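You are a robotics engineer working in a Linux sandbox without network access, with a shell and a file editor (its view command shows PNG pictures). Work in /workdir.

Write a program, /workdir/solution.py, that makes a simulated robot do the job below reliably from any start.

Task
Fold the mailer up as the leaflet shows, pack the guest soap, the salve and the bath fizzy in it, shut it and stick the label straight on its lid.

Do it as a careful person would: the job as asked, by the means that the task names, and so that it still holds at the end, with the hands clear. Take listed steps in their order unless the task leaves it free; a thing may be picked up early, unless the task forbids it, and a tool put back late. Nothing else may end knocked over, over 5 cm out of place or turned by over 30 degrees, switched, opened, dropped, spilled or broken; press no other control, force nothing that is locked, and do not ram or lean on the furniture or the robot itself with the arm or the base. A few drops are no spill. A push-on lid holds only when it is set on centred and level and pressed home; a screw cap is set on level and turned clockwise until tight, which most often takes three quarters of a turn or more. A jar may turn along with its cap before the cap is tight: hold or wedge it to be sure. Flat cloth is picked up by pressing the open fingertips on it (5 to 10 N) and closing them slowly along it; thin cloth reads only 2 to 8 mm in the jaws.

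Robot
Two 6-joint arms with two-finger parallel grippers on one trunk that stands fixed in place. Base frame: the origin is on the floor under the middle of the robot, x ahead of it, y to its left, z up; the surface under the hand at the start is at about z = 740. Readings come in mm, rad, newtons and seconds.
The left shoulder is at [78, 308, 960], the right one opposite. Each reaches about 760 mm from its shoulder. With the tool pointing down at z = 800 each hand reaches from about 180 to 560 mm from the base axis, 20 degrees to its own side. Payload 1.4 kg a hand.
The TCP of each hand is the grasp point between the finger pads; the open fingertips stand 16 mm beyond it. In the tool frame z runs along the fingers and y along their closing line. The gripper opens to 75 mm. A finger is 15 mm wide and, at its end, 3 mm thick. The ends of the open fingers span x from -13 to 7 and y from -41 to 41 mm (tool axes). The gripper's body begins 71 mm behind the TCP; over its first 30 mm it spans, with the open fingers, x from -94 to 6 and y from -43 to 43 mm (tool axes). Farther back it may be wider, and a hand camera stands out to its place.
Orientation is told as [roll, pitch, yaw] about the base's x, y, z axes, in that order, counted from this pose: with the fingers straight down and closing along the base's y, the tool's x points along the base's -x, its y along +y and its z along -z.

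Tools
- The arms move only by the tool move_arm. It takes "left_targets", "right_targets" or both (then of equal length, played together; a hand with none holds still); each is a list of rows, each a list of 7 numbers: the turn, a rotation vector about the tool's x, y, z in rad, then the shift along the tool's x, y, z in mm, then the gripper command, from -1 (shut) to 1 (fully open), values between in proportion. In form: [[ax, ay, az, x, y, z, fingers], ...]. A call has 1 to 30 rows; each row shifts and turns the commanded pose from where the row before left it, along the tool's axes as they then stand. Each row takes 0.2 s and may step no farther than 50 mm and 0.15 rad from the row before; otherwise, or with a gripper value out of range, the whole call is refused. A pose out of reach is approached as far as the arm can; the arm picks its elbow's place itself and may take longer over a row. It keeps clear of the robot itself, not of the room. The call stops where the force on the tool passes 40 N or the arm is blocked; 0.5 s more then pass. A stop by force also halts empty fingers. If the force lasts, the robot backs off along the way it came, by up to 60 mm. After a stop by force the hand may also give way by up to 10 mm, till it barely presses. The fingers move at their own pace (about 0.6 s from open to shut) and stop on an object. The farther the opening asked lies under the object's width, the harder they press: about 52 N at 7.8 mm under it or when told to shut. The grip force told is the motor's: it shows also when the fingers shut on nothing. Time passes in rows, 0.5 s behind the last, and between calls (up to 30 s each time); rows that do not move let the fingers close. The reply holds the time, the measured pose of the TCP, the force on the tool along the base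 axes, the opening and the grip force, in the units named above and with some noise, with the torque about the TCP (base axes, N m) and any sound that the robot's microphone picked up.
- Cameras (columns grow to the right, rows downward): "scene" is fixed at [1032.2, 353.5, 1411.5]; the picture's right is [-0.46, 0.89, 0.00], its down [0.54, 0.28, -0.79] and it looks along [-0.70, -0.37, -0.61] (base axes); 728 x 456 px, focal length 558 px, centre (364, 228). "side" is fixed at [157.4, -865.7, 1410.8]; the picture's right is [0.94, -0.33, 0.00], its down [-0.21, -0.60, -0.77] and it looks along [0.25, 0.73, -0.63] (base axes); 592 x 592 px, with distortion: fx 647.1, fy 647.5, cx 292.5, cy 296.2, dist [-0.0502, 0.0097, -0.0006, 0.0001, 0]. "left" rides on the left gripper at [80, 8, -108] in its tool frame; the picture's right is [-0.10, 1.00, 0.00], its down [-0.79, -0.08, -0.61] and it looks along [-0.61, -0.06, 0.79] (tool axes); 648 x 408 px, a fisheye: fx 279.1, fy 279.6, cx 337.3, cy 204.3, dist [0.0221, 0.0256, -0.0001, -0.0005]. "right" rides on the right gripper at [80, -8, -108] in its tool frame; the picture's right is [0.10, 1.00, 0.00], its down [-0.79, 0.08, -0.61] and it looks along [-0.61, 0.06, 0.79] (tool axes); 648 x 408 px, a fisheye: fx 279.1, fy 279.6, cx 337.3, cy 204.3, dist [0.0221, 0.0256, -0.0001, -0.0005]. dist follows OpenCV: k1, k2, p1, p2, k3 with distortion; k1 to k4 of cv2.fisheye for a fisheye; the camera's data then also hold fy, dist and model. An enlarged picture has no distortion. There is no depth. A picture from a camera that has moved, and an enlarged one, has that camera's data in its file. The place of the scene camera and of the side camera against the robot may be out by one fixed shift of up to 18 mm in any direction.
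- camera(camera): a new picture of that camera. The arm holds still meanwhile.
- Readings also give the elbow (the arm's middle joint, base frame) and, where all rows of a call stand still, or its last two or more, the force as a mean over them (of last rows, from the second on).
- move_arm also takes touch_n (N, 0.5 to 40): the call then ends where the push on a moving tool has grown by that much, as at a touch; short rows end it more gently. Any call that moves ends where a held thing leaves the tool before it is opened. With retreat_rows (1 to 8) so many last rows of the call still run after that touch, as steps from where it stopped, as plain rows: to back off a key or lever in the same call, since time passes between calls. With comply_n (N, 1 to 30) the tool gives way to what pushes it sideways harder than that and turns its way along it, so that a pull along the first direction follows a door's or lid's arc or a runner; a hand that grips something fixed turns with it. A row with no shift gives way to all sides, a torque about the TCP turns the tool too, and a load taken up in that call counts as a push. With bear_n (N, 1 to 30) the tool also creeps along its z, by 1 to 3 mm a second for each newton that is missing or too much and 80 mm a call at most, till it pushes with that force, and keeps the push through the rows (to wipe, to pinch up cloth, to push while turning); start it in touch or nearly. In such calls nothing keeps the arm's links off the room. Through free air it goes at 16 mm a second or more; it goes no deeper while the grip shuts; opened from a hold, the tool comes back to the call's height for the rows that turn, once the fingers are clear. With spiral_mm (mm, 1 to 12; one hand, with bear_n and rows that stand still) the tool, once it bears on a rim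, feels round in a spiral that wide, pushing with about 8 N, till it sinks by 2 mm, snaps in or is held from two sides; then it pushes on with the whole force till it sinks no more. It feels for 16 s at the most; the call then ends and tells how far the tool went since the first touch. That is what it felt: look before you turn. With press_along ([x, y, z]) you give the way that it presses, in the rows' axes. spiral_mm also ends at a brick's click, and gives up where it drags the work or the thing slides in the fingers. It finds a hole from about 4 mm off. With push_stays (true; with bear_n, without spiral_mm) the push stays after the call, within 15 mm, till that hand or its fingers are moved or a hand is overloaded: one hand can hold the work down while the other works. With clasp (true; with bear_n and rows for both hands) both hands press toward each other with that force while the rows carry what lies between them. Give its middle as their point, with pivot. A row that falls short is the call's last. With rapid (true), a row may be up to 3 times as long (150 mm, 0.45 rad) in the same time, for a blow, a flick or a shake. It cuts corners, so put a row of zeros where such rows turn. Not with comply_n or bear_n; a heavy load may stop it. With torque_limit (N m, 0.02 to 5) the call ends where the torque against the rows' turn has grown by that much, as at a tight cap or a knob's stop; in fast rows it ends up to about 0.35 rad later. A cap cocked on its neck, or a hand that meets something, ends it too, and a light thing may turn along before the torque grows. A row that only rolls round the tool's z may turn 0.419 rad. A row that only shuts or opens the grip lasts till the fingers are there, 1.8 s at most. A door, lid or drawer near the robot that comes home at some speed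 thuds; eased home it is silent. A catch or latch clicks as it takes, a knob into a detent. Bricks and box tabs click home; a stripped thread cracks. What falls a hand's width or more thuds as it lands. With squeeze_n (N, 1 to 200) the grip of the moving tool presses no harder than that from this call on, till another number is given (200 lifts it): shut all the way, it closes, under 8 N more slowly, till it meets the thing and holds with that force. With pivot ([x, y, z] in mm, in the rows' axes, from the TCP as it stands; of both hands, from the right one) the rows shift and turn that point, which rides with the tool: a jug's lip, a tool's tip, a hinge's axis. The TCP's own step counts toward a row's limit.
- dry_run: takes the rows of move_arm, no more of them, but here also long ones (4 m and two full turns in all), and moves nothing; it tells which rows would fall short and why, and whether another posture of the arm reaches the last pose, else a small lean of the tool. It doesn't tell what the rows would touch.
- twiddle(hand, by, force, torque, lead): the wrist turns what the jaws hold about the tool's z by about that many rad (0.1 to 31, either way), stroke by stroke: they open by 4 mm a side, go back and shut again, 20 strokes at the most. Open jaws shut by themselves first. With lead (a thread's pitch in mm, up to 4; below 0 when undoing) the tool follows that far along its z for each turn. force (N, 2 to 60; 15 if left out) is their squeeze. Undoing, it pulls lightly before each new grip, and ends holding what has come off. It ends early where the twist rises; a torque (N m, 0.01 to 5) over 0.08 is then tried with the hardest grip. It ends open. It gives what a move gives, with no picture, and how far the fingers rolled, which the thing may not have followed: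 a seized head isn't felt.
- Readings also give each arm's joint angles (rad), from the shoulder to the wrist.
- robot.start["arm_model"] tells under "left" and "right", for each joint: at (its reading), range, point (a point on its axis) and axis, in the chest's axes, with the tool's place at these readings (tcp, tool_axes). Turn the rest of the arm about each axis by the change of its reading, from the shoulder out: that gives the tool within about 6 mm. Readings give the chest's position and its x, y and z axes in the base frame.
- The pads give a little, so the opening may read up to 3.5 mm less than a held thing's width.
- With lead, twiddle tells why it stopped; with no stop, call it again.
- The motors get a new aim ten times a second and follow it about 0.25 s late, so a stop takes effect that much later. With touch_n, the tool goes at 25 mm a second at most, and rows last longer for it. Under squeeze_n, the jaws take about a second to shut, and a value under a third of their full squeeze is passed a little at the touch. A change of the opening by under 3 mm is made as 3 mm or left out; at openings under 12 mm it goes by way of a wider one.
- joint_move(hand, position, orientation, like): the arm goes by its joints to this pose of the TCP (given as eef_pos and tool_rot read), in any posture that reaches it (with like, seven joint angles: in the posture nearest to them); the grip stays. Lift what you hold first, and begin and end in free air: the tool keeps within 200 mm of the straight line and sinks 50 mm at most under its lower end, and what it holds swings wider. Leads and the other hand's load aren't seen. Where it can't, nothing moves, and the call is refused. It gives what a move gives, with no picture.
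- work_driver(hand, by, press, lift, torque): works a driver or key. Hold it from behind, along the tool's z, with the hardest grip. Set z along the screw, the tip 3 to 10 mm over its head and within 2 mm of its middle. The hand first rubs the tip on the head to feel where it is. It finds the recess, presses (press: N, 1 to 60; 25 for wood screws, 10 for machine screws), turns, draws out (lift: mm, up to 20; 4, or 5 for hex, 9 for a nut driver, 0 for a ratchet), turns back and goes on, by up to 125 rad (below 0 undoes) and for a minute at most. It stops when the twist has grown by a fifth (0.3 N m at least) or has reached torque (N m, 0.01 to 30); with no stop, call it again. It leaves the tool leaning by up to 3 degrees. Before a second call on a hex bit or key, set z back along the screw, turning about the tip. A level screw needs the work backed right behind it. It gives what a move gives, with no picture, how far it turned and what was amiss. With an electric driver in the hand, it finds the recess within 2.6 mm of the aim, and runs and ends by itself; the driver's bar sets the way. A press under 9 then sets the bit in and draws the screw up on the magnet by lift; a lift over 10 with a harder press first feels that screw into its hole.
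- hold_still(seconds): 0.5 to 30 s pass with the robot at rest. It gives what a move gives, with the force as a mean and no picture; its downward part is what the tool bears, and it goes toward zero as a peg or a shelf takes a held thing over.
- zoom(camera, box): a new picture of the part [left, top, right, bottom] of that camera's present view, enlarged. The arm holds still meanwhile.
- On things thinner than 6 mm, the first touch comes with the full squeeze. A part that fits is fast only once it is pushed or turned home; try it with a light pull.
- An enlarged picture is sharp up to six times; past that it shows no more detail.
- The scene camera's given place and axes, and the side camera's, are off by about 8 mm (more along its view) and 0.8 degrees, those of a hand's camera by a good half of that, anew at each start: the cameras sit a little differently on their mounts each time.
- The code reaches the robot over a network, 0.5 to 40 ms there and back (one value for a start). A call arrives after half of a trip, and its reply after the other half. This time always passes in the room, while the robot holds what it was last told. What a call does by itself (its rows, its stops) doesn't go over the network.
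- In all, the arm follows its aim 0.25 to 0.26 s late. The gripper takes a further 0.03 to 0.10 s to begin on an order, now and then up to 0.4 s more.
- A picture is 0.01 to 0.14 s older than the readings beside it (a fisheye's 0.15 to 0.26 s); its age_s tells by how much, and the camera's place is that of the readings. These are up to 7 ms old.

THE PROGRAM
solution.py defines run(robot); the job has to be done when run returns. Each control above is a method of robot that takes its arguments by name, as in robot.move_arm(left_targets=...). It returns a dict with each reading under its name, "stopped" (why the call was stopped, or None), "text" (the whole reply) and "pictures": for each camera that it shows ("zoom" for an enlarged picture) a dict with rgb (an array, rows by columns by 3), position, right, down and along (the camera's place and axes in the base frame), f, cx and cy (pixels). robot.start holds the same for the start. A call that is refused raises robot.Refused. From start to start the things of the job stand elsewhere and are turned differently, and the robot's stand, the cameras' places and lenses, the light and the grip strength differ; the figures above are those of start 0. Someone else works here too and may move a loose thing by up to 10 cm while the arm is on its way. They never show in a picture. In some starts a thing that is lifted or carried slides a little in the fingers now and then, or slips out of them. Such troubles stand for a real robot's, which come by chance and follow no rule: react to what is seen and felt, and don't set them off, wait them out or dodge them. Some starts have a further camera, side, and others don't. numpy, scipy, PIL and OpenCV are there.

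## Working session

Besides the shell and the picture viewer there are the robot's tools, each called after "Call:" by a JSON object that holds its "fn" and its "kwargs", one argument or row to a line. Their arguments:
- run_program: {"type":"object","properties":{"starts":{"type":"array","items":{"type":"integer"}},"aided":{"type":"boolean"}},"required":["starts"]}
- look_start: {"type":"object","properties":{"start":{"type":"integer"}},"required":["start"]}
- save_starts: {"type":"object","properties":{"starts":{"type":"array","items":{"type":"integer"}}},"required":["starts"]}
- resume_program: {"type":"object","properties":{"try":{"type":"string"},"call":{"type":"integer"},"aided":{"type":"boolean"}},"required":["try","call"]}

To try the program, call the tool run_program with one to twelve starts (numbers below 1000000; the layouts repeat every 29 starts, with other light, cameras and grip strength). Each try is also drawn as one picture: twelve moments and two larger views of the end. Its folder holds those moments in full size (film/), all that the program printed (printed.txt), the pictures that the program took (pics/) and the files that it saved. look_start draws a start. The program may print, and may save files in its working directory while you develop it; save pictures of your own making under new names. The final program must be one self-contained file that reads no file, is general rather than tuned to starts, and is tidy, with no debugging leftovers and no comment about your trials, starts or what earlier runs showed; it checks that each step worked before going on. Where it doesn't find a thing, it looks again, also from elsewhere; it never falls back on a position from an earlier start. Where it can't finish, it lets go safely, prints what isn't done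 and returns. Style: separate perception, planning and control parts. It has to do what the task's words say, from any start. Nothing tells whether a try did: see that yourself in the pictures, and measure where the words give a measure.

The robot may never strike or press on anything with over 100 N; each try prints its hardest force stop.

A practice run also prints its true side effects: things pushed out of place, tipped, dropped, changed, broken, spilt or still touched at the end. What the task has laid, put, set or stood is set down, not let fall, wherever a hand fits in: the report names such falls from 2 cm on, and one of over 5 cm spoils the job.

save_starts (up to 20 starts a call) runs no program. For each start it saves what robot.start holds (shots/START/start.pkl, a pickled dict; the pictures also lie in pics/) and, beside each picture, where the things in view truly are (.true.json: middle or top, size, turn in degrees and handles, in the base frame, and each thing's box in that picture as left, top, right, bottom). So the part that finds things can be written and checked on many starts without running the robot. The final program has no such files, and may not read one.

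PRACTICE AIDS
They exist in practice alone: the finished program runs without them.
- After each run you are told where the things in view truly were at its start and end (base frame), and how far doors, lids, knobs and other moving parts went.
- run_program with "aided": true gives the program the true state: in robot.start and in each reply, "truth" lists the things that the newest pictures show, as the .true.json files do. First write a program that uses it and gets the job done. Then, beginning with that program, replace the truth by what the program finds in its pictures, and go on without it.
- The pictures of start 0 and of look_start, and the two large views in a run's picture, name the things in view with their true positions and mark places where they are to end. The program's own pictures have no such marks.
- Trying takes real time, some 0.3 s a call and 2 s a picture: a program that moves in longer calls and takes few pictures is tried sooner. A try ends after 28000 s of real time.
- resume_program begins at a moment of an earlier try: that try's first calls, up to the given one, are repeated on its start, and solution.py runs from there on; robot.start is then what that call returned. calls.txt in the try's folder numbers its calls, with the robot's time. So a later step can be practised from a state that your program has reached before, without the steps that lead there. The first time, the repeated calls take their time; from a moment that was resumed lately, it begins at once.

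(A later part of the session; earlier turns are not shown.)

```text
truly, at the start (base frame, mm): mailer middle [417.0, -109.0, 741.0], turned -101.0 degrees; guest soap middle [441.0, 313.0, 757.0], turned 26.0 degrees; mailer inside top [421.0, -110.0, 743.0], turned -101.0 degrees; salve middle [438.0, 236.0, 756.0], turned 18.0 degrees; bath fizzy middle [517.0, 218.0, 756.0], turned -157.0 degrees; label middle [548.0, -496.0, 815.0], turned -74.0 degrees; body lotion bottle middle [299.0, 616.0, 842.0], turned 0.0 degrees; body lotion bottle middle [182.0, 611.0, 842.0], turned 1.0 degrees; body lotion bottle middle [417.0, 614.0, 842.0], turned 1.0 degrees; body lotion bottle middle [360.0, 656.0, 842.0], turned 7.0 degrees; body wash bottle middle [418.0, 618.0, 1155.0], turned -3.0 degrees; body wash bottle middle [359.0, 663.0, 1155.0], turned -1.0 degrees; body lotion bottle middle [124.0, 656.0, 842.0], turned 5.0 degrees; mailer right inner wall middle [381.0, -298.0, 741.0], turned to 0.0 degrees (shut 90.0, open 0.0); label feeder middle [584.0, -486.0, 777.0], turned -74.0 degrees; body lotion bottle middle [477.0, 656.0, 842.0], turned 4.0 degrees
truly, at the end (base frame, mm): mailer middle [382.0, -21.0, 741.0], turned -91.0 degrees; label middle [383.0, -44.0, 799.0], turned -91.0 degrees; mailer right wall top middle [380.0, -116.0, 800.0], turned to 84.0 degrees (shut 90.0, open 0.0); gift order tray middle [463.0, 262.0, 747.0], turned 23.0 degrees; mailer left wall top middle [383.0, 74.0, 800.0], turned to 80.9 degrees (shut 90.0, open 0.0); mailer right front ear middle [348.0, -116.0, 770.0], turned to 89.5 degrees (shut 90.0, open 0.0); mailer left front ear middle [351.0, 74.0, 770.0], turned to 89.5 degrees (shut 90.0, open 0.0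); mailer right outer wall middle [380.0, -120.0, 771.0], turned to 89.5 degrees (shut 90.0, open 0.0); mailer right inner wall middle [380.0, -113.0, 772.0], turned to 95.3 degrees (shut 90.0, open 0.0); mailer right lid wing middle [381.0, -108.0, 776.0], turned to 91.4 degrees (shut 90.0, open 0.0); mailer left outer wall middle [383.0, 77.0, 771.0], turned to 89.6 degrees (shut 90.0, open 0.0); mailer left inner wall middle [383.0, 70.0, 772.0], turned to 98.4 degrees (shut 90.0, open 0.0); mailer left lid wing middle [383.0, 66.0, 776.0], turned to 89.5 degrees (shut 90.0, open 0.0); body lotion bottle middle [299.0, 616.0, 842.0], turned 0.0 degrees; mailer lid middle [382.0, -21.0, 797.0], turned to 91.1 degrees (shut 90.0, open 0.0); mailer front wall middle [325.0, -20.0, 770.0], turned to 89.1 degrees (shut 90.0, open 0.0)
truly, parts that move: mailer right inner wall turns from 90 (shut) to 0 (open) degrees: 0 at the start, -1.4 to 98.5 on the way, 95.3 at the end; mailer right front ear turns from 90 (shut) to 0 (open) degrees: -0 at the start, -0 to 155.9 on the way, 89.5 at the end; mailer right wall top turns from 90 (shut) to 0 (open) degrees: 0 at the start, -2.1 to 98.5 on the way, 84 at the end; mailer right outer wall turns from 90 (shut) to 0 (open) degrees: -0 at the start, -6.9 to 90.4 on the way, 89.5 at the end; mailer right back ear turns from 90 (shut) to 0 (open) degrees: 0 at the start, 0 to 140.9 on the way, 89.5 at the end; mailer front wall turns from 90 (shut) to 0 (open) degrees: 0 at the start, 0 to 98 on the way, 89.1 at the end; mailer right lid wing turns from 90 (shut) to 0 (open) degrees: 0 at the start, -5.8 to 168.1 on the way, 91.4 at the end; mailer left front ear turns from 90 (shut) to 0 (open) degrees: -0 at the start, -0.3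 to 144.1 on the way, 89.5 at the end

start 44: the program ran to its end; ended at 800 s after 550 calls; force stops 1, the hardest at 58 N; side effects: wj mailer lid is still touched; picture: runs/091_start44/film.png
truly, at the start (base frame, mm): mailer middle [287.0, -198.0, 741.0], turned -57.0 degrees; guest soap middle [476.0, 254.0, 757.0], turned 7.0 degrees; mailer inside top [291.0, -196.0, 743.0], turned -57.0 degrees; salve middle [449.0, 182.0, 756.0], turned -1.0 degrees; bath fizzy middle [518.0, 140.0, 756.0], turned -176.0 degrees; label middle [448.0, -500.0, 815.0], turned -82.0 degrees; body wash bottle middle [268.0, 568.0, 1155.0], turned -3.0 degrees; body wash bottle middle [385.0, 572.0, 1155.0], turned 0.0 degrees; body lotion bottle middle [267.0, 564.0, 842.0], turned 1.0 degrees; mailer right outer wall middle [358.0, -304.0, 741.0], turned to -0.0 degrees (shut 90.0, open 0.0); body wash bottle middle [326.0, 613.0, 1155.0], turned 7.0 degrees; mailer front wall middle [216.0, -245.0, 741.0], turned to 0.0 degrees (shut 90.0, open 0.0); mailer back wall middle [359.0, -151.0, 741.0], turned to -0.0 degrees (shut 90.0, open 0.0); mailer right front ear middle [283.0, -344.0, 741.0], turned to -0.0 degrees (shut 90.0, open 0.0); body wash bottle middle [149.0, 567.0, 1155.0], turned 3.0 degrees; mailer right wall top middle [375.0, -331.0, 741.0], turned to 0.0 degrees (shut 90.0, open 0.0)
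truly, at the end (base frame, mm): mailer middle [346.0, -65.0, 741.0], turned -102.0 degrees; guest soap middle [344.0, -66.0, 755.0], turned -12.0 degrees; mailer inside top [350.0, -66.0, 743.0], turned -102.0 degrees; salve middle [362.0, -12.0, 754.0], turned 8.0 degrees; label middle [448.0, -500.0, 815.0], turned -82.0 degrees; mailer left wall top middle [365.0, 28.0, 800.0], turned to 80.7 degrees (shut 90.0, open 0.0); mailer left lid wing middle [362.0, 21.0, 781.0], turned to 89.5 degrees (shut 90.0, open 0.0); mailer lid middle [346.0, -65.0, 802.0], turned to 86.1 degrees (shut 90.0, open 0.0); mailer left inner wall middle [364.0, 25.0, 772.0], turned to 98.5 degrees (shut 90.0, open 0.0); mailer left outer wall middle [366.0, 32.0, 771.0], turned to 89.6 degrees (shut 90.0, open 0.0); mailer back wall middle [401.0, -76.0, 771.0], turned to 91.3 degrees (shut 90.0, open 0.0); mailer front wall middle [291.0, -54.0, 770.0], turned to 91.3 degrees (shut 90.0, open 0.0); mailer tuck flap middle [277.0, -51.0, 785.0], turned to 52.9 degrees (shut 90.0, open 0.0); mailer right wall top middle [327.0, -158.0, 800.0], turned to 83.0 degrees (shut 90.0, open 0.0); mailer right lid wing middle [327.0, -149.0, 781.0], turned to 91.8 degrees (shut 90.0, open 0.0); mailer right inner wall middle [328.0, -154.0, 772.0], turned to 96.2 degrees (shut 90.0, open 0.0)
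truly, parts that move: mailer right outer wall turns from 90 (shut) to 0 (open) degrees: -0 at the start, -5.5 to 90.4 on the way, 89.6 at the end; mailer front wall turns from 90 (shut) to 0 (open) degrees: 0 at the start, 0 to 99.5 on the way, 91.3 at the end; mailer back wall turns from 90 (shut) to 0 (open) degrees: -0 at the start, -0 to 91.3 on the way, 91.3 at the end; mailer right front ear turns from 90 (shut) to 0 (open) degrees: -0 at the start, -0 to 159.7 on the way, 89.5 at the end; mailer right wall top turns from 90 (shut) to 0 (open) degrees: 0 at the start, -1.5 to 98.5 on the way, 83 at the end; mailer right inner wall turns from 90 (shut) to 0 (open) degrees: 0 at the start, -0.6 to 109.3 on the way, 96.2 at the end; mailer right back ear turns from 90 (shut) to 0 (open) degrees: 0 at the start, 0 to 135.5 on the way, 89.5 at the end; mailer left back ear turns from 90 (shut) to 0 (open) degrees: 0 at the start, -1.4 to 130.3 on the way, 89.5 at the end

start 45: the program ran to its end; ended at 403 s after 278 calls; force stops 1, the hardest at 40 N; side effects: wj mailer left front ear is still touched; wj mailer left back ear is still touched; wj mailer right side is still touched; wj mailer right inner is still touched; picture: runs/091_start45/film.png
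truly, at the start (base frame, mm): mailer middle [432.0, -14.0, 741.0], turned -86.0 degrees; guest soap middle [553.0, 353.0, 757.0], turned 9.0 degrees; mailer inside top [436.0, -14.0, 743.0], turned -86.0 degrees; salve middle [528.0, 280.0, 756.0], turned 1.0 degrees; bath fizzy middle [598.0, 240.0, 756.0], turned -174.0 degrees; label middle [525.0, -379.0, 815.0], turned -122.0 degrees; body lotion bottle middle [249.0, 666.0, 842.0], turned 0.0 degrees; body lotion bottle middle [367.0, 664.0, 842.0], turned 1.0 degrees; body lotion bottle middle [310.0, 706.0, 842.0], turned 7.0 degrees; body wash bottle middle [249.0, 667.0, 1155.0], turned 3.0 degrees; body lotion bottle middle [132.0, 661.0, 842.0], turned 1.0 degrees; body wash bottle middle [368.0, 668.0, 1155.0], turned -3.0 degrees; body lotion bottle middle [427.0, 706.0, 842.0], turned 4.0 degrees; body wash bottle middle [309.0, 713.0, 1155.0], turned -1.0 degrees; body lotion bottle middle [484.0, 661.0, 842.0], turned -2.0 degrees; body wash bottle middle [426.0, 713.0, 1155.0], turned 7.0 degrees
truly, at the end (base frame, mm): mailer middle [368.0, -42.0, 742.0], turned -88.0 degrees; guest soap middle [553.0, 353.0, 757.0], turned 9.0 degrees; mailer inside top [372.0, -41.0, 743.0], turned -88.0 degrees; salve middle [528.0, 280.0, 756.0], turned 1.0 degrees; bath fizzy middle [598.0, 240.0, 756.0], turned -174.0 degrees; label middle [525.0, -379.0, 815.0], turned -122.0 degrees; mailer right front ear middle [338.0, -138.0, 771.0], turned to 89.5 degrees (shut 90.0, open 0.0); mailer right inner wall middle [371.0, -133.0, 773.0], turned to 109.4 degrees (shut 90.0, open 0.0); mailer right outer wall middle [372.0, -140.0, 771.0], turned to 89.9 degrees (shut 90.0, open 0.0); mailer left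 front ear middle [331.0, 52.0, 771.0], turned to 90.6 degrees (shut 90.0, open 0.0); mailer right wall top middle [371.0, -136.0, 801.0], turned to 70.7 degrees (shut 90.0, open 0.0); mailer left back ear middle [398.0, 54.0, 771.0], turned to 90.5 degrees (shut 90.0, open 0.0); mailer left outer wall middle [363.0, 86.0, 742.0], turned to 0.8 degrees (shut 90.0, open 0.0); mailer right back ear middle [405.0, -135.0, 771.0], turned to 89.5 degrees (shut 90.0, open 0.0); mailer left wall top middle [362.0, 118.0, 742.0], turned to 0.1 degrees (shut 90.0, open 0.0); mailer left inner wall middle [361.0, 150.0, 743.0], turned to 0.0 degrees (shut 90.0, open 0.0)
truly, parts that move: mailer left inner wall turns from 90 (shut) to 0 (open) degrees: 0 at the start, 0 to 0 on the way, 0 at the end; mailer right front ear turns from 90 (shut) to 0 (open) degrees: -0 at the start, -0 to 153.7 on the way, 89.5 at the end; mailer right inner wall turns from 90 (shut) to 0 (open) degrees: 0 at the start, -1.2 to 109.4 on the way, 109.4 at the end; mailer right wall top turns from 90 (shut) to 0 (open) degrees: 0 at the start, -1.9 to 99.3 on the way, 70.7 at the end; mailer left wall top turns from 90 (shut) to 0 (open) degrees: 0 at the start, 0 to 0.1 on the way, 0.1 at the end; mailer left front ear turns from 90 (shut) to 0 (open) degrees: -0 at the start, -0 to 132.1 on the way, 90.6 at the end; mailer right outer wall turns from 90 (shut) to 0 (open) degrees: -0 at the start, -5.9 to 90.4 on the way, 89.9 at the end; mailer left outer wall turns from 90 (shut) to 0 (open) degrees: -0 at the start, -0 to 8.9 on the way, 0.8 at the end
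```

```bash
cd /workdir && ./s.sh 3
```

```text
06:03
--- runs/091_start18
    fit stuck label 4.0,7.0,-1.0,0.0
===== end call 580
FINISHED
--- runs/091_start19
    fit stuck label 25.0,16.0,63.0,0.0
FAILED stick_label the label isn't straight on the lid
#604 t876 at L(-337,-95,220) F(1,4,1) g0.0 R(284,-97,219) F(-0,-1,-2) g0.0 |  | off 1,0,0 z0 tilt0
--- runs/091_start29
   !![566] right hand out of reach, approached as far as the arm can: row 8 (row 8: the arm would meet the other arm; short by 8.0 mm and 0.052 rad)
   !! refused joint_move it found no way there; nothing moved
   !![567] right hand out of reach, approached as far as the arm can: row 1 (row 1: the arm would meet the other arm; short by 19.0 mm and 0.122 rad)
   !! refused joint_move it found no way there; nothing moved
   !![568] right hand out of reach, approached as far as the arm can: row 1 (row 1: the arm would meet the other arm; short by 15.0 mm and 0.105 rad)
   !![577] right hand out of reach, approached as far as the arm can: row 1 (row 1: the arm would meet the other arm; short by 15.0 mm and 0.105 rad)
FAILED stick_label an arm can't get to its pose
#577 t850 at L(16,26,58) F(-5,-3,10) g0.0 R(151,-70,157) F(-5,3,-0) g12.2 |  | off -1,2,-1 z0 tilt0
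--- runs/091_start31
   !![272] stopped in row 21 (right hand): the force on the tool passed its limit at 45 N (the readings are from after the stop); the commanded pose is now the measured o
   !![272] stopped in row 21 (right hand): the force on the tool passed its limit at 45 N (the readings are from after the stop); the commanded pose is now the measured one
FAILED fold_right_side an arm was held up (stopped in row 21 (right hand): the force on the tool passed its limit at 45 N (the readings are from after the stop); the commanded pose is now the measured
#272 t422 at L(-112,3,5) F(-4,1,3) g2.6 R(97,-5,54) F(1,-2,3) g44.0 | lfe=93 rt=10 lbe=93 ri=-8 ro=91 rfe=102 rbe=100 rf=85 | off -21,6,2 z0 tilt0
--- runs/091_start32
#262 t390 roll_side R(95,-19,25) F(2,-3,1) g3.2 |  | off 1,1,0 z3 tilt2
FAILED fold_right_side the right inner wall doesn't roll in
#263 t391 at L(-94,2,7) F(-1,-0,3) g2.2 R(95,-19,25) F(2,-3,0) g3.2 |  | off 1,1,0 z3 tilt2
--- runs/091_start33
    fit stuck label 0.0,-2.0,3.5,0.0
===== end call 559
FINISHED
--- runs/091_start36
#220   observe place_blank None 295,-38,-107 moved -0,0,-0    0.6s
FAILED place_blank the flat mailer can't be brought within reach
#220 t287 at L(-193,5,79) F(0,0,-3) g0.0 R(180,119,81) F(-2,4,-1) g0.0 |  | off 0,-0,-0 z1 tilt0
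--- runs/091_start40
    fit stuck label -0.5,1.0,4.0,0.0
===== end call 594
FINISHED
--- runs/091_start41
#278 t414 roll_side R(88,-18,26) F(-2,6,0) g14.6 |  | off -3,-0,-1 z1 tilt0
FAILED fold_right_side the right inner wall doesn't roll in
#279 t415 at L(-95,6,8) F(-0,-1,1) g2.2 R(88,-18,26) F(-1,5,1) g14.0 | ri=94 | off -3,-0,-1 z1 tilt0
--- runs/091_start43
    fit stuck label 2.0,1.0,-1.0,0.0
===== end call 548
FINISHED
--- runs/091_start44
   !![546] stopped in row 21 (right hand): the force on the tool passed its limit at 58 N (the readings are from after the stop); the commanded pose is now the measured o
   !![546] stopped in row 21 (right hand): the force on the tool passed its limit at 58 N (the readings are from after the stop); the commanded pose is now the measured one
FAILED shut_lid an arm was held up (stopped in row 21 (right hand): the force on the tool passed its limit at 58 N (the readings are from after the stop); the commanded pose is now the measured one)
#546 t799 at L(-351,-86,222) F(-0,0,-0) g0.0 R(-45,48,132) F(-0,1,5) g29.6 | lid=86 front=91 tuck=53 | off 21,-38,-12 z0 tilt0
--- runs/091_start45
   !![274] stopped in row 1 (left hand): the force on the tool passed its limit at 40 N (the readings are from after the stop); the commanded pose is now the measured one
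   !![274] stopped in row 1 (left hand): the force on the tool passed its limit at 40 N (the readings are from after the stop); the commanded pose is now the measured one
FAILED fold_right_side an arm was held up (stopped in row 1 (left hand): the force on the tool passed its limit at 40 N (the readings are from after the stop); the commanded pose is now the measured o
#274 t403 at L(-96,4,8) F(1,2,2) g2.3 R(90,-20,24) F(1,-2,0) g9.2 | ri=109 rt=71 | off -3,-2,-1 z1 tilt0
```

```bash
cd /workdir; for s in 31 32 41 45; do echo "--- $s"; ./lg.sh 091 $s fold_right_side | cut -c1-135; done
```

```text
--- 31
===== fold_right_side call 250
    plan_place right side 350,-167,-91 (15) -> 355,-173,-94 (19) 2.3s
#251 carry L(-95,2,6) F(0,0,-2) g2.2 
#252 carry L(-97,1,5) F(-5,-4,3) g2.2 
#258   observe check_walls right 354,-171,-95 moved -2,-1,0 back=89(88)  
#259 raise_side L(-96,1,5) F(-1,-2,3) g2.2 | lo=9 | off 0,-1,0 z16 tilt9
#260 raise_side R(189,2,19) F(0,-2,1) g40.3 | rt=-2 ro=-7 | off 0,0,0 z15 tilt8
#261 raise_side R(180,0,46) F(2,2,0) g2.2 L(-91,3,5) F(-5,-4,3) g2.2 | ri=21 lo=1 rt=18 ro=14 | off 4,2,0 z2 tilt1
#263 raise_side R(91,-2,102) F(4,0,1) g2.2 | ri=4 rt=4 rf=92 ro=90 rbe=90 | off 5,0,-2 z6 tilt3
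#264 held L(-92,4,6) F(2,1,6) g2.2 R(91,-1,102) F(4,1,0) g2.2 | off 5,0,-2 z6 tilt3
#265 raise_side R(151,-9,119) F(-1,1,-4) g20.2 | ri=8 rf=52 ro=54 | off 3,3,1 z3 tilt2
#271   observe check_walls right 357,-174,-94 moved 3,3,1 back=84(87)  
   !![272] stopped in row 21 (right hand): the force on the tool passed its limit at 45 N (the readings are from after the stop); 
FAILED fold_right_side an arm was held up (stopped in row 21 (right hand): the force on the tool passed its limit at 45 N (the readings
#272 at L(-112,3,5) F(-4,1,3) g2.6 R(97,-5,54) F(1,-2,3) g44.0 | lfe=93 rt=10 lbe=93 ri=-8 ro=91 rfe=102 rbe=100 rf=85 | off -21,6,2
--- 32
===== fold_right_side call 237
#243   observe check_walls right 373,-55,-91 moved 1,1,0 back=90(90)  
#244 raise_side L(-97,2,6) F(4,2,1) g2.2 | lo=9 | off -1,1,0 z16 tilt9
#245 raise_side R(190,2,22) F(0,1,2) g40.0 | ri=-2 rt=-2 ro=-7 | off -1,1,0 z16 tilt9
#246 raise_side R(183,2,47) F(2,4,0) g2.2 L(-94,2,7) F(-3,-2,1) g2.2 | ri=24 lo=1 rt=19 ro=10 | off 3,2,0 z4 tilt1
#248 raise_side R(106,12,115) F(26,3,17) g4.7 | ri=22 lo=7 rf=5 ro=56 rbe=86 | off -7,9,2 z14 tilt7
#249 held L(-103,4,8) F(-12,5,9) g5.0 R(106,12,114) F(25,2,15) g4.3 | lfe=89 | off -7,8,2 z14 tilt7
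#250 raise_side R(151,-8,119) F(-1,0,-4) g20.2 | lfe=91 lo=1 ri=9 rt=7 | off 0,2,1 z4 tilt3
#256   observe check_walls right 375,-53,-90 moved -2,2,1 back=90(90)  
#257 roll_side R(81,-19,32) F(4,-3,2) g33.1 | ro=26 rbe=82 | off 0,0,0 z3 tilt2
#258 roll_side R(87,-20,20) F(1,-1,2) g30.2 | off 0,0,0 z3 tilt2
#259 roll_side R(92,-21,20) F(-3,3,-2) g22.3 | off 0,0,0 z3 tilt2
#260 roll_side R(95,-20,23) F(-3,3,-2) g15.1 | off 0,0,0 z3 tilt2
#261 roll_side R(96,-20,23) F(-4,3,-3) g10.1 | off 0,0,0 z3 tilt2
#262 roll_side R(95,-19,25) F(2,-3,1) g3.2 | off 1,1,0 z3 tilt2
FAILED fold_right_side the right inner wall doesn't roll in
#263 at L(-94,2,7) F(-1,0,3) g2.2 R(95,-19,25) F(2,-3,0) g3.2 | off 1,1,0 z3 tilt2
--- 41
===== fold_right_side call 251
    plan_place right side 382,11,-87 (-12) -> 488,32,-83 (25) 2.2s
#252 carry L(-97,4,11) F(0,0,-6) g2.2 | off -2,-1,0 z3 tilt0
#253 carry L(-96,3,8) F(-1,-2,2) g2.2 | off -1,-2,0
#259   observe check_walls right 485,32,-83 moved -1,-2,0 back=87(88)  trim -2,5,2
#260 raise_side L(-96,6,8) F(3,5,-1) g2.2 | lo=8 | off -1,1,0 z15 tilt8
#261 raise_side R(191,1,24) F(2,3,2) g39.5 | ro=-3 | off -1,1,0 z14 tilt8
#262 raise_side R(181,-1,50) F(0,1,-2) g2.0 L(-94,5,8) F(-1,-1,1) g2.2 | ri=24 lo=1 rt=18 ro=11 | off 1,0,-1 z2 tilt1
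#264 raise_side R(89,-4,105) F(6,-4,1) g2.2 | ri=7 lfe=93 lbe=92 rt=6 ro=86 rbe=89 | off -2,2,-3 z3 tilt3
#265 held L(-94,10,10) F(-1,-2,4) g2.2 R(88,-3,105) F(4,-2,1) g2.2 | off -2,3,-2 z3 tilt3
#266 raise_side R(153,-8,121) F(-3,7,0) g20.2 | lfe=90 lbe=90 ri=9 | off -1,1,1 z2 tilt1
#272   observe check_walls right 486,33,-82 moved 0,1,1 back=87(88)  trim -3,-1,0
#273 roll_side R(79,-17,37) F(1,-7,5) g31.4 | rt=99 ri=33 ro=90 | off -3,1,-1
#274 roll_side R(83,-16,25) F(1,-5,4) g28.3 | ri=52 | off -3,1,-1
#275 roll_side R(86,-15,25) F(-4,5,3) g22.4 | ri=62 | off -4,1,-1
#276 roll_side R(88,-17,26) F(-1,6,1) g17.6 | rfe=89 ri=79 rt=86 | off -2,0,-1
#277 roll_side R(88,-17,26) F(-2,7,0) g14.6 | ri=92 rt=78 | off -3,0,-1
#278 roll_side R(88,-18,26) F(-2,6,0) g14.6 | off -3,0,-1
FAILED fold_right_side the right inner wall doesn't roll in
#279 at L(-95,6,8) F(0,-1,1) g2.2 R(88,-18,26) F(-1,5,1) g14.0 | ri=94 | off -3,0,-1
--- 45
===== fold_right_side call 250
#256   observe check_walls right 367,-46,-88 moved -1,0,0 back=86(87)  
#257 raise_side L(-95,5,8) F(3,3,2) g2.3 | lo=9 | off -1,0,0 z16 tilt9
#258 raise_side R(187,0,22) F(2,0,3) g39.7 | rt=-2 ro=-6 | off -1,0,1 z15 tilt9
#259 raise_side R(178,0,48) F(0,0,0) g2.1 L(-93,3,8) F(-3,-2,2) g2.3 | ri=22 lo=1 rt=18 ro=13 | off 1,1,1 z2 tilt1
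#261 raise_side R(87,-4,102) F(5,1,0) g2.3 | ri=4 lfe=92 lbe=92 rt=5 ro=90 rbe=90 | off -1,2,-2 z4 tilt3
#262 held L(-93,8,11) F(-2,-3,5) g2.3 R(86,-4,103) F(2,4,0) g2.1 | off -1,3,-1 z4 tilt3
#263 raise_side R(151,-8,120) F(0,2,-3) g20.2 | lfe=90 lbe=90 ri=8 | off 0,2,1 z2 tilt1
#269   observe check_walls right 370,-47,-87 moved 0,3,1 back=87(87)  trim 1,-1,-3
#270 roll_side R(78,-18,34) F(2,-5,4) g31.5 | rt=99 ri=37 | off -5,0,0
#271 roll_side R(81,-17,23) F(3,-4,3) g27.9 | ri=54 | off -4,0,0
#272 roll_side R(85,-19,24) F(-3,4,2) g20.6 | ri=75 rt=88 | off -5,-2,-1
#273 roll_side R(88,-19,25) F(-2,2,1) g16.0 | ri=91 rt=78 | off -4,-2,-1
   !![274] stopped in row 1 (left hand): the force on the tool passed its limit at 40 N (the readings are from after the stop); 
FAILED fold_right_side an arm was held up (stopped in row 1 (left hand): the force on the tool passed its limit at 40 N (the readings a
#274 at L(-96,4,8) F(1,2,2) g2.3 R(90,-20,24) F(1,-2,0) g9.2 | ri=109 rt=71 | off -3,-2,-1
```

```bash
cd /workdir && for s in 31 32 41 45; do echo "--- $s"; ./lg.sh 091 $s fold_right_ears fold_right_side | grep -a 'press_ears\|rbe\|rfe\|rf=' | cut -c1-125; done; ./lg.sh 091 31 raise_walls fold_right_ears | grep -a 'rf=\|plan' | cut -c1-130; python tmp/mm.py 1 1400 runs/091_start31/p01_fail.png runs/091_start32/p01_fail.png runs/091_start41/p01_fail.png
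```

```text
--- 31
#196 fold_ears R(67,-30,30) F(0,5,-2) g0.0 | rfe=156 | off -2,3,2
#198 fold_ears R(160,-29,132) F(-2,-3,-2) g0.0 | rfe=92 | off -2,3,2
#205 fold_ears R(66,52,41) F(0,-4,3) g0.0 | rbe=140 back=50 | off 0,-2,0
#207 fold_ears R(165,33,139) F(-1,0,-3) g0.0 | rbe=82 | off 0,-2,0
#213   observe press_ears right 352,-168,-92 moved 0,-2,-1 back=50(50)  
#214 press_ears R(68,38,74) F(0,0,2) g24.2 
#215 press_ears R(70,-1,48) F(-1,-1,12) g23.8 | rbe=83 back=88 
#220   observe press_ears None 352,-167,-92 moved 0,0,0 back=89(88)  
#249 fold_left_ears R(100,2,102) F(0,1,-4) g24.2 | rbe=82 
--- 32
#183 fold_ears R(70,-30,30) F(0,2,3) g0.0 | rfe=152 | off 0,2,1
#185 fold_ears R(165,-27,132) F(0,0,-3) g0.0 | rfe=89 | off 0,2,1
#192 fold_ears R(67,54,42) F(1,-4,3) g0.0 | rbe=138 back=50 
#194 fold_ears R(168,36,140) F(0,-1,-4) g0.0 | rbe=80 
#200   observe press_ears right 370,-55,-90 moved 0,-1,0 back=51(50)  
#201 press_ears R(70,40,73) F(1,-1,3) g23.8 
#202 press_ears R(72,0,47) F(0,-3,15) g23.4 | back=90 
#207   observe press_ears None 370,-55,-90 moved 0,0,0 back=91(90)  
--- 41
#197 fold_ears R(71,-32,31) F(2,-2,3) g0.0 | rfe=158 | off -1,2,1
#199 fold_ears R(162,-28,131) F(0,-1,-2) g0.0 | rfe=92 | off -1,2,1
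#206 fold_ears R(69,52,43) F(2,0,1) g0.0 | rbe=137 back=51 
#208 fold_ears R(168,34,140) F(0,0,-2) g0.0 | rbe=80 
#214   observe press_ears right 383,11,-87 moved 0,0,0 back=51(51)  trim 2,0,-4
#215 press_ears R(69,37,75) F(1,0,3) g23.8 
#216 press_ears R(72,-2,48) F(2,-1,15) g23.5 | rfe=94 rbe=81 back=88 
#221   observe press_ears None 383,11,-87 moved 0,0,0 back=88(88)  
#250 fold_left_ears R(102,3,102) F(-1,1,-4) g23.8 | rbe=80 rfe=92 
--- 45
#196 fold_ears R(66,-31,31) F(0,5,0) g0.0 | rfe=154 | off -1,2,1
#198 fold_ears R(160,-29,132) F(-2,0,-2) g0.0 | rfe=90 | off -1,1,1
#205 fold_ears R(65,52,43) F(1,-1,3) g0.0 | rbe=139 back=53 | off 1,-2,0
#207 fold_ears R(164,34,140) F(-1,1,-3) g0.0 | rbe=80 | off 1,-2,0
#213   observe press_ears right 371,-48,-90 moved 0,-1,0 back=53(52)  
#214 press_ears R(67,36,75) F(1,-2,1) g24.1 
#215 press_ears R(70,0,47) F(-1,-1,12) g23.7 | rfe=92 back=87 
#220   observe press_ears None 371,-48,-90 moved 0,0,0 back=87(87)  
#249 fold_left_ears R(97,3,103) F(0,0,-3) g24.1 | rbe=78 rfe=90 
    plan_place walls 310,-154,-97 (-25) -> 367,-178,-99 (22) 2.5s
    plan_heave ['0,65,16', '90,32,16', '51,25,16', '26,45,16']
#139 take_flap R(102,171,31) F(8,2,1) g40.7 | rf=35 | off 0,0,1
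#141 take_flap R(95,176,21) F(0,3,2) g2.2 | rf=65 | off 0,0,1
#146 raise_walls R(104,47,118) F(5,5,-2) g2.2 | rf=33 back=87 lid=2 | off 0,0,1
#148 raise_walls R(105,122,97) F(0,-5,1) g2.2 | rf=26 back=50 | off 0,0,1
#154 raise_walls R(99,158,77) F(-2,-9,2) g2.2 | rf=43 lid=0 back=42 | off -2,8,0 z19 tilt14
#161 raise_walls L(-68,-78,34) F(3,2,-1) g6.6 R(104,128,97) F(3,6,-1) g2.2 | rf=25 front=46 lid=4 back=52 | off -2,-1,1 z7 tilt5
    plan_second_heave ((56, 24, 46), (116, -7, 46), (80, 0, 46))
#164 set_walls R(105,118,104) F(-1,-8,1) g2.2 | rf=27 | off -6,2,4 z6 tilt5
#165 set_walls R(106,9,110) F(6,4,4) g2.2 | rf=-4 front=51 lo=2 | off -14,-6,2 z5 tilt3
#167 set_walls R(136,84,149) F(-2,-7,-2) g49.9 | front=49 rf=13 back=61 lid=1 | off -9,-4,1 z4 tilt4
```

View /workdir/tmp/m.png

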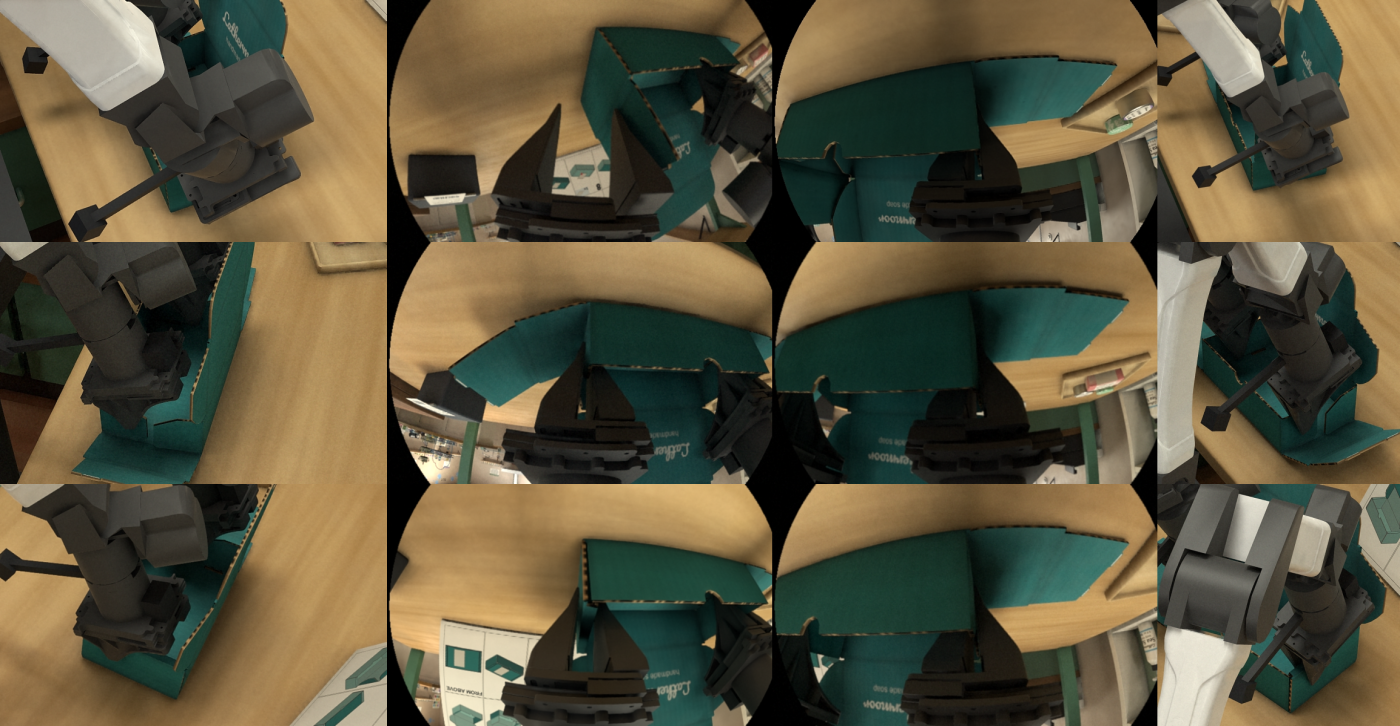

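```bash
cd /workdir && cat > tmp/w1.py <<'E'
import glob,re
for d in sorted(glob.glob('runs/08[579]_*')+glob.glob('runs/091_*')):
    A={}; out=[]; k=0
    for l in open(d+'/log.txt',errors='ignore'):
        if '|' in l and l.startswith('#'):
            ch=dict(re.findall(r'(\w+)=(-?\d+)',l.split('|')[1]))
            if 'raise_side' in l:
                k+=1
                if k%5==4:
                    s='r' if k<5 else 'l'
                    out.append(f"{s}f {A.get(s+'f')}->{ch.get(s+'f','')} back {A.get('back')} lid {A.get('lid')} "+re.search(r'[RL]\(.*?\) F\(.*?\)',l).group(0)+f" o={ch.get(s+'o')}")
            A.update(ch)
    if out: print(d[5:].replace('start',''),' | '.join(out))
E
python tmp/w1.py
```

```text
085_1 rf 8-> back 88 lid 1 R(89,-3,102) F(6,-0,0) o=90 | lf None-> back 88 lid 1 L(-88,-5,103) F(-8,-3,2) o=90
085_17 rf 11-> back 86 lid -2 R(87,-5,100) F(6,-1,2) o=90 | lf None-> back 86 lid -2 L(-91,-6,103) F(-10,-3,1) o=90
085_2 rf 10-> back 86 lid 1 R(90,-6,102) F(3,2,1) o=90 | lf None-> back 86 lid 1 L(-90,-3,105) F(-12,-2,-1) o=90
085_3 rf 7-> back 86 lid 0 R(89,-4,103) F(5,1,1) o=90
085_4 rf 10-> back 88 lid 1 R(91,3,105) F(4,-0,1) o=87 | lf None-> back 88 lid 1 L(-88,1,106) F(-8,-1,-3) o=90
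085_8 rf 9-> back 88 lid -1 R(91,-1,104) F(6,-2,-0) o=87 | lf None-> back 88 lid -1 L(-87,-1,102) F(-6,-0,1) o=90
087_11 rf 13-> back 87 lid -2 R(89,-5,101) F(6,-0,0) o=90
087_12 rf 10-> back 85 lid 1 R(90,-5,105) F(7,-7,-1) o=87 | lf None-> back 85 lid 1 L(-89,-4,103) F(-8,-4,0) o=90
087_13 rf 9-> back 86 lid -1 R(90,-7,103) F(5,-1,4) o=87 | lf None-> back 86 lid -1 L(-94,1,106) F(-5,-3,2) o=81
087_14 rf 7-> back 83 lid 5 R(89,-2,106) F(6,-2,-2) o=90 | lf None-> back 83 lid 5 L(-92,0,106) F(-6,-2,1) o=84
087_15 rf 15-> back 83 lid 1 R(89,-5,102) F(5,1,-3) o=90 | lf None-> back 83 lid 1 L(-90,-1,104) F(-11,-3,-1) o=90
087_16 rf 8-> back 84 lid 1 R(87,-4,103) F(6,-2,-1) o=90 | lf None-> back 84 lid 1 L(-88,-3,103) F(-9,-2,0) o=90
087_18 rf 9-> back 86 lid -2 R(88,-3,104) F(6,-3,0) o=88 | lf None-> back 86 lid -2 L(-90,-1,104) F(-6,-2,2) o=90
087_7 rf 8-> back 85 lid 1 R(90,-4,103) F(5,-1,1) o=89 | lf None-> back 85 lid 1 L(-89,-2,106) F(-8,1,-1) o=90
087_9 rf 7-> back 87 lid -2 R(89,-4,102) F(6,-1,-2) o=90 | lf None-> back 87 lid -2 L(-90,-2,105) F(-9,-2,1) o=90
089_10 rf 12-> back 86 lid 1 R(88,-3,102) F(7,-5,-2) o=90 | lf None-> back 86 lid 1 L(-89,-2,104) F(-8,-3,-1) o=90
089_12 rf 9-> back 85 lid 1 R(88,-4,103) F(9,-8,-3) o=90 | lf None-> back 85 lid 1 L(-89,-2,101) F(-9,-5,-2) o=90
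089_18 rf 8-> back 83 lid 1 R(89,-5,105) F(5,-2,-0) o=89
089_19 rf 10-> back 85 lid 1 R(90,-4,102) F(5,2,1) o=90 | lf None-> back 85 lid 1 L(-88,-2,103) F(-9,-0,0) o=90
089_6 rf 12-> back 86 lid 0 R(88,-5,102) F(6,-0,-2) o=90 | lf None-> back 86 lid 0 L(-87,-1,104) F(-7,-0,-0) o=90
089_7 rf 7-> back 84 lid 0 R(87,-4,102) F(8,-1,-2) o=90 | lf None-> back 84 lid 0 L(-89,-2,104) F(-8,-1,-2) o=90
089_9 rf 8-> back 86 lid 1 R(88,-3,102) F(6,-1,-0) o=90 | lf None-> back 86 lid 1 L(-88,-3,105) F(-8,-2,-1) o=89
091_18 rf 8-> back 85 lid 1 R(88,-3,104) F(6,-2,-0) o=89 | lf None-> back 85 lid 1 L(-90,-2,105) F(-7,-2,2) o=88
091_19 rf 10-> back 86 lid 1 R(88,-3,103) F(5,1,0) o=90 | lf None-> back 86 lid 1 L(-90,-1,104) F(-8,0,-2) o=90
091_29 rf 10-> back 85 lid 1 R(91,-3,102) F(6,-0,1) o=90 | lf None-> back 85 lid 1 L(-90,-0,106) F(-9,-1,-1) o=88
091_31 rf 13->92 back 88 lid 1 R(91,-2,102) F(4,0,1) o=90
091_32 rf 8->5 back 90 lid -2 R(106,12,115) F(26,3,17) o=56
091_33 rf 9-> back 86 lid 1 R(90,-6,103) F(8,-3,-3) o=90 | lf None-> back 86 lid 1 L(-89,-3,102) F(-10,-0,0) o=90
091_40 rf 10-> back 86 lid 1 R(90,-4,103) F(6,-0,-1) o=90 | lf None-> back 86 lid 1 L(-87,-2,103) F(-9,-3,-3) o=90
091_41 rf 12-> back 88 lid -1 R(89,-4,105) F(6,-4,1) o=86
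091_43 rf 7-> back 86 lid 0 R(89,-7,100) F(6,-2,0) o=90 | lf None-> back 86 lid 0 L(-89,-4,104) F(-12,-2,0) o=90
091_44 rf 13-> back 86 lid 1 R(89,-2,102) F(2,7,-0) o=90 | lf None-> back 86 lid 1 L(-90,-2,105) F(-11,-3,0) o=90
091_45 rf 7-> back 87 lid -1 R(87,-4,102) F(5,1,0) o=90
```

```bash
cd /workdir && cat > tmp/w2.py <<'E'
from vw import *
def dense(name,A):
    p=PANELS[name]; lo,hi=p.outline.min(0),p.outline.max(0)
    P=[(x,y,1.5) for x in np.arange(lo[0],hi[0]+.1,2) for y in np.arange(lo[1],hi[1]+.1,2) if cv2.pointPolygonTest(p.outline.astype(np.float32),(x,y),True)>-.1]
    return apply(panel_frames(A)[name],P)
def hand_pts(step):
    E=np.array([(x,y,-up) for a,b in zip(FINGER_OUTLINE,FINGER_OUTLINE[1:]) for up,r,f,t in np.linspace(a,b,15) for x in np.linspace(r,f,8) for y in(-t,0,t)]+[(-94,y,-up) for up in range(70,120,4) for y in range(-43,44,6)])
    return apply(step.pose,E)
for back,flap,lid in((88,13,1),(90,8,-2),(83,15,1),(86,10,1),(88,10,1)):
    A={'back':back,'right flap':flap,'lid':lid}; F=dense('right flap',A); print(back,flap,lid,'corner',apply(panel_frames(A)['right flap'],[(135,162,1.5),(135,199,1.5)]).round().tolist())
    o=[];w=[]
    for outer,bend in np.linspace((12,42),(92,8),13)[4:]:
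        s=holding_wing(outer,bend); o.append(cdist(hand_pts(s),F).min()); w.append(cdist(dense('right inner',{'right outer':outer,'right top':bend/2,'right inner':bend/2}),F).min())
    print('  hand',np.round(o),' wing',np.round(w))
E
./py tmp/w2.py; cat > exp/e54.py <<'E'
def run(robot):
    job=begin(robot); hand='right'; holder,scoop='left',scoop_wing()
    job.carry("left", job.better_place("right side", "left side"))
    job.check_walls(hand, scoop[0]); level = job.last[holder]
    job.go(holder, placed(turn_about((98, 0, 0), (0, 1, 0), 9), [level]))
    job.go(hand, scoop[1:3]); job.go_both({hand: scoop[3:], holder: [level]})
    S=raise_wing(); job.go(hand,S[:4])
    for s in S[4:]:
        job.go(hand,[s]); close(job,'s','scene',apply(job.box,(110,45,95)),55)
        if 'side' in job.rig.fixed: close(job,'d','side',apply(job.box,(110,45,95)),55)
E
python build.py exp/e54.py runs/091_start45/ck_fold_right_side.pkl
```

```text
88 13 1 corner [[134.0, 49.0, 107.0], [134.0, 49.0, 144.0]]
  hand [33. 23. 17. 18. 21. 24. 28. 31. 35.]  wing [35. 25. 15.  5.  0.  1.  2.  1.  3.]
90 8 -2 corner [[135.0, 51.0, 107.0], [135.0, 53.0, 144.0]]
  hand [32. 24. 19. 21. 24. 27. 30. 33. 36.]  wing [35. 24. 14.  4.  2.  1.  2.  1.  2.]
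83 15 1 corner [[133.0, 56.0, 108.0], [133.0, 60.0, 144.0]]
  hand [35. 28. 25. 27. 30. 34. 38. 43. 48.]  wing [36. 26. 17.  8.  6.  6.  7.  6.  8.]
86 10 1 corner [[134.0, 55.0, 107.0], [134.0, 57.0, 144.0]]
  hand [33. 26. 22. 24. 27. 31. 34. 37. 41.]  wing [35. 25. 15.  6.  4.  4.  5.  4.  5.]
88 10 1 corner [[134.0, 51.0, 107.0], [134.0, 52.0, 144.0]]
  hand [33. 24. 18. 20. 23. 26. 29. 33. 36.]  wing [35. 25. 14.  4.  2.  2.  3.  2.  3.]
resume at call 250
```

```bash
cd /workdir; for d in runs/08[79]_* runs/091_*; do echo -n "${d#runs/} "; grep -a 'plan_heave' $d/log.txt | cut -c17-24 | tr '\n' ' '; sed -n '/= raise_walls/,/= fold_right_ears/p' $d/log.txt | grep -ao ' rf=-\?[0-9]*' | tr -d '\n' | sed 's/rf=//g'; echo; done
```

```text
087_start10 '0,65,12  34 65
087_start11 '0,65,12  35 64 32 25 42 25 -3 13
087_start12 '0,57,8'  10 56 26 42 25 -5 10
087_start13 '0,57,10  36 56 26 43 26 -5 9
087_start14 '0,50,8'  11 50 25 39 25 23 -6 7
087_start15 '0,65,10  39 65 34 26 42 26 -3 15
087_start16 '0,50,6'  33 49 26 41 25 -5 8
087_start18 '0,50,6'  9 50 28 26 42 26 -4 9
087_start19 '0,57,8'  11 57
087_start6 
087_start7 '0,50,8'  39 50 25 41 25 -5 8
087_start9 '0,50,12  35 50 26 41 26 -5 7
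089_start10 '0,65,12  34 64 34 42 34 26 -3 12
089_start12 '0,57,8'  37 57 27 25 42 26 -4 9
089_start14 '0,57,8'  33 58 33 26 36 28
089_start18 '0,50,8'  9 50 26 41 25 -5 8
089_start19 '0,57,8'  33 56 31 33 42 33 26 -4 10
089_start6 '0,65,8'  35 64 45 27 65 25 -5 12
089_start7 '0,50,6'  10 50 24 41 24 -6 7
089_start9 '0,50,12  33 50 26 41 26 -5 8
091_start18 '0,50,8'  38 49 26 42 26 -5 8
091_start19 '0,57,8'  9 57 34 27 25 42 27 -3 10
091_start29 '0,50,10  38 40 49 32 25 41 25 -5 10
091_start31 '0,65,16  35 65 33 26 43 25 27 -4 13
091_start32 '0,50,8'  9 49 26 41 26 -5 8
091_start33 '0,50,10  36 50 32 25 41 24 -4 9
091_start36 
091_start40 '0,57,10  10 56 32 26 42 26 -5 10
091_start41 '0,50,6'  38 51 28 34 42 33 26 -3 12
091_start43 '0,50,8'  32 50 25 41 24 -6 7
091_start44 '0,65,8'  37 65 42 26 42 25 -3 13
091_start45 '0,50,6'  34 50 25 40 24 -6 7
```

```bash
cd /workdir
./lg.sh 091 19 stick_label | cut -c1-140; ./lg.sh 091 29 stick_label | cut -c1-160 | grep -av 'joint_move\|row 1:' | tail -12; ./lg.sh 091 44 fold_tuck | cut -c1-140;  ./lg.sh 091 36 | grep -av '#.* drag\|place_blank L' | cut -c1-140 | head -24
```

```text
===== stick_label call 557
    find_label {'label': '408,-431,-116'}
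    find_label {'label': '408,-431,-118'}
    plan_label (22.0, (24, -20, 0), (36, -20, 0))
    plan_label (22.0, (24, -20, 0), (30, -20, 0))
    plan_label (22.0, (24, -20, 0), (36, -20, 0))
    sight_thing -1.7,-0.5,-0.6
#571 peel_label R(380,-5,156) F(2,0,-4) g0.0 
    fit held label -7.5,-28.9,-18.0,-0.4
#584 stick_label R(16,26,123) F(1,-1,3) g0.0 
#585 stick_label R(24,-2,73) F(0,0,4) g0.0 
#587 stick_label L(17,26,57) F(0,0,12) g0.0 
#588 stick_label R(23,-34,71) F(-3,2,-2) g12.1 | off 1,0,1
#589 stick_label R(24,-34,110) F(-3,2,-3) g12.1 | off 1,0,1
#592 stick_label L(18,-30,65) F(0,-1,-3) g0.0 | off 1,0,1
#593 stick_label L(18,-31,106) F(0,-1,-3) g0.0 | off 1,0,1
#599   observe stick_label None 387,-27,-90 moved 0,-1,1 lid=81(91)  
    fit stuck label 25.0,16.0,63.0,0.0
FAILED stick_label the label isn't straight on the lid
#604 at L(-337,-95,220) F(1,4,1) g0.0 R(284,-97,219) F(0,-1,-2) g0.0 
    plan_label (22.0, (30, 30, 180), (36, 30, 180))
    sight_thing -0.0,-0.4,-1.1
#547 peel_label R(452,-82,158) F(2,1,-4) g0.2 | off -1,1,-1
    fit held label -4.5,-0.0,0.7,-6.0
#560 stick_label R(20,-6,122) F(0,-1,2) g0.2 | off -1,2,-1
#561 stick_label R(20,-33,76) F(0,1,2) g0.2 | off -1,2,-1
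#563 stick_label L(16,26,58) F(1,6,11) g0.0 | off -1,2,-1
#564 stick_label R(20,-64,72) F(-2,2,-2) g12.2 | off -1,2,-1
#565 stick_label R(21,-65,110) F(0,0,-3) g12.2 | off -1,2,-1
   !![566] right hand out of reach, approached as far as the arm can: row 8 (row 8: the arm would meet the other arm; short by 8.0 mm and 0.052 rad)
FAILED stick_label an arm can't get to its pose
#577 at L(16,26,58) F(-5,-3,10) g0.0 R(151,-70,157) F(-5,3,0) g12.2 | off -1,2,-1
===== fold_tuck call 516
#517 fold_tuck R(35,59,173) F(-2,6,0) g2.1 
#519 fold_tuck R(39,51,168) F(-4,5,4) g2.1 | tuck=80 | off 5,-2,-1
#520 held L(-82,30,101) F(0,-5,2) g2.1 R(39,51,168) F(-2,5,0) g2.0 | off 5,-2,-1
#521 fold_tuck R(64,22,206) F(-2,0,-1) g36.0 | tuck=44 | off 3,-1,0
===== shut_lid call 522
#528   observe start_lid right 386,-37,-88 moved 5,-1,-1   
#529 start_lid R(38,51,131) F(3,-7,1) g32.0 | tuck=149 | off -2,1,1
    held_up -3.0
#531 release_flap L(-88,-22,115) F(3,3,-4) g20.0 | tuck=146 | off -2,1,1
#533 start_lid R(38,-1,102) F(0,1,4) g32.8 | tuck=147 lid=38 back=91 | off -1,-2,1 z3 tilt3
#538   observe start_lid None 384,-38,-89 moved 1,-3,0 lid=37(37) pitch=-3(3)  
#539 start_lid R(40,27,121) F(2,-1,-2) g33.6 | tuck=144 lid=11 | off -1,1,0 z3 tilt2
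#540 let_go R(55,9,175) F(0,0,-4) g69.6 | tuck=86 lid=13 | off -1,1,1
#545   observe shut_lid None 385,-39,-89 moved 1,1,0 lid=15(13) tuck=86(86)  
   !![546] stopped in row 21 (right hand): the force on the tool passed its limit at 58 N (the readings are from after the stop); 
FAILED shut_lid an arm was held up (stopped in row 21 (right hand): the force on the tool passed its limit at 58 N (the readings are from af
#546 at L(-351,-86,222) F(0,0,0) g0.0 R(-45,48,132) F(0,1,5) g29.6 | lid=86 front=91 tuck=53 | off 21,-38,-12
    calibrate (18, '420,-45,-94') 8.0s
    find_leaflet 765,-155,-96
    find_table_edge 295
===== explore call 74
    find_goods {'bath fizzy': '650,198,0', 'salve': '773,-53,0'}
    find_goods {'bath fizzy': '653,193,0', 'guest soap': '689,311,-28', 'salve': '763,31,0'}
    find_label {'label': '603,-472,-63'}
    find_label {'label': '601,-475,-66'}
===== place_blank call 93
    plan_place flat 420,-45,-94 (-63) -> 347,-47,-92 (26) 1.4s
#116   observe place_blank None 270,-42,-107 moved 8,-149,-13    4.0s
#129   observe place_blank None 283,-34,-109 moved -11,10,-2   
#142   observe place_blank None 293,-36,-108 moved -1,10,1   
#155   observe place_blank None 295,-38,-107 moved 1,2,1   
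FAILED place_blank the flat mailer can't be brought within reach
#220 at L(-193,5,79) F(0,0,-3) g0.0 R(180,119,81) F(-2,4,-1) g0.0 
```

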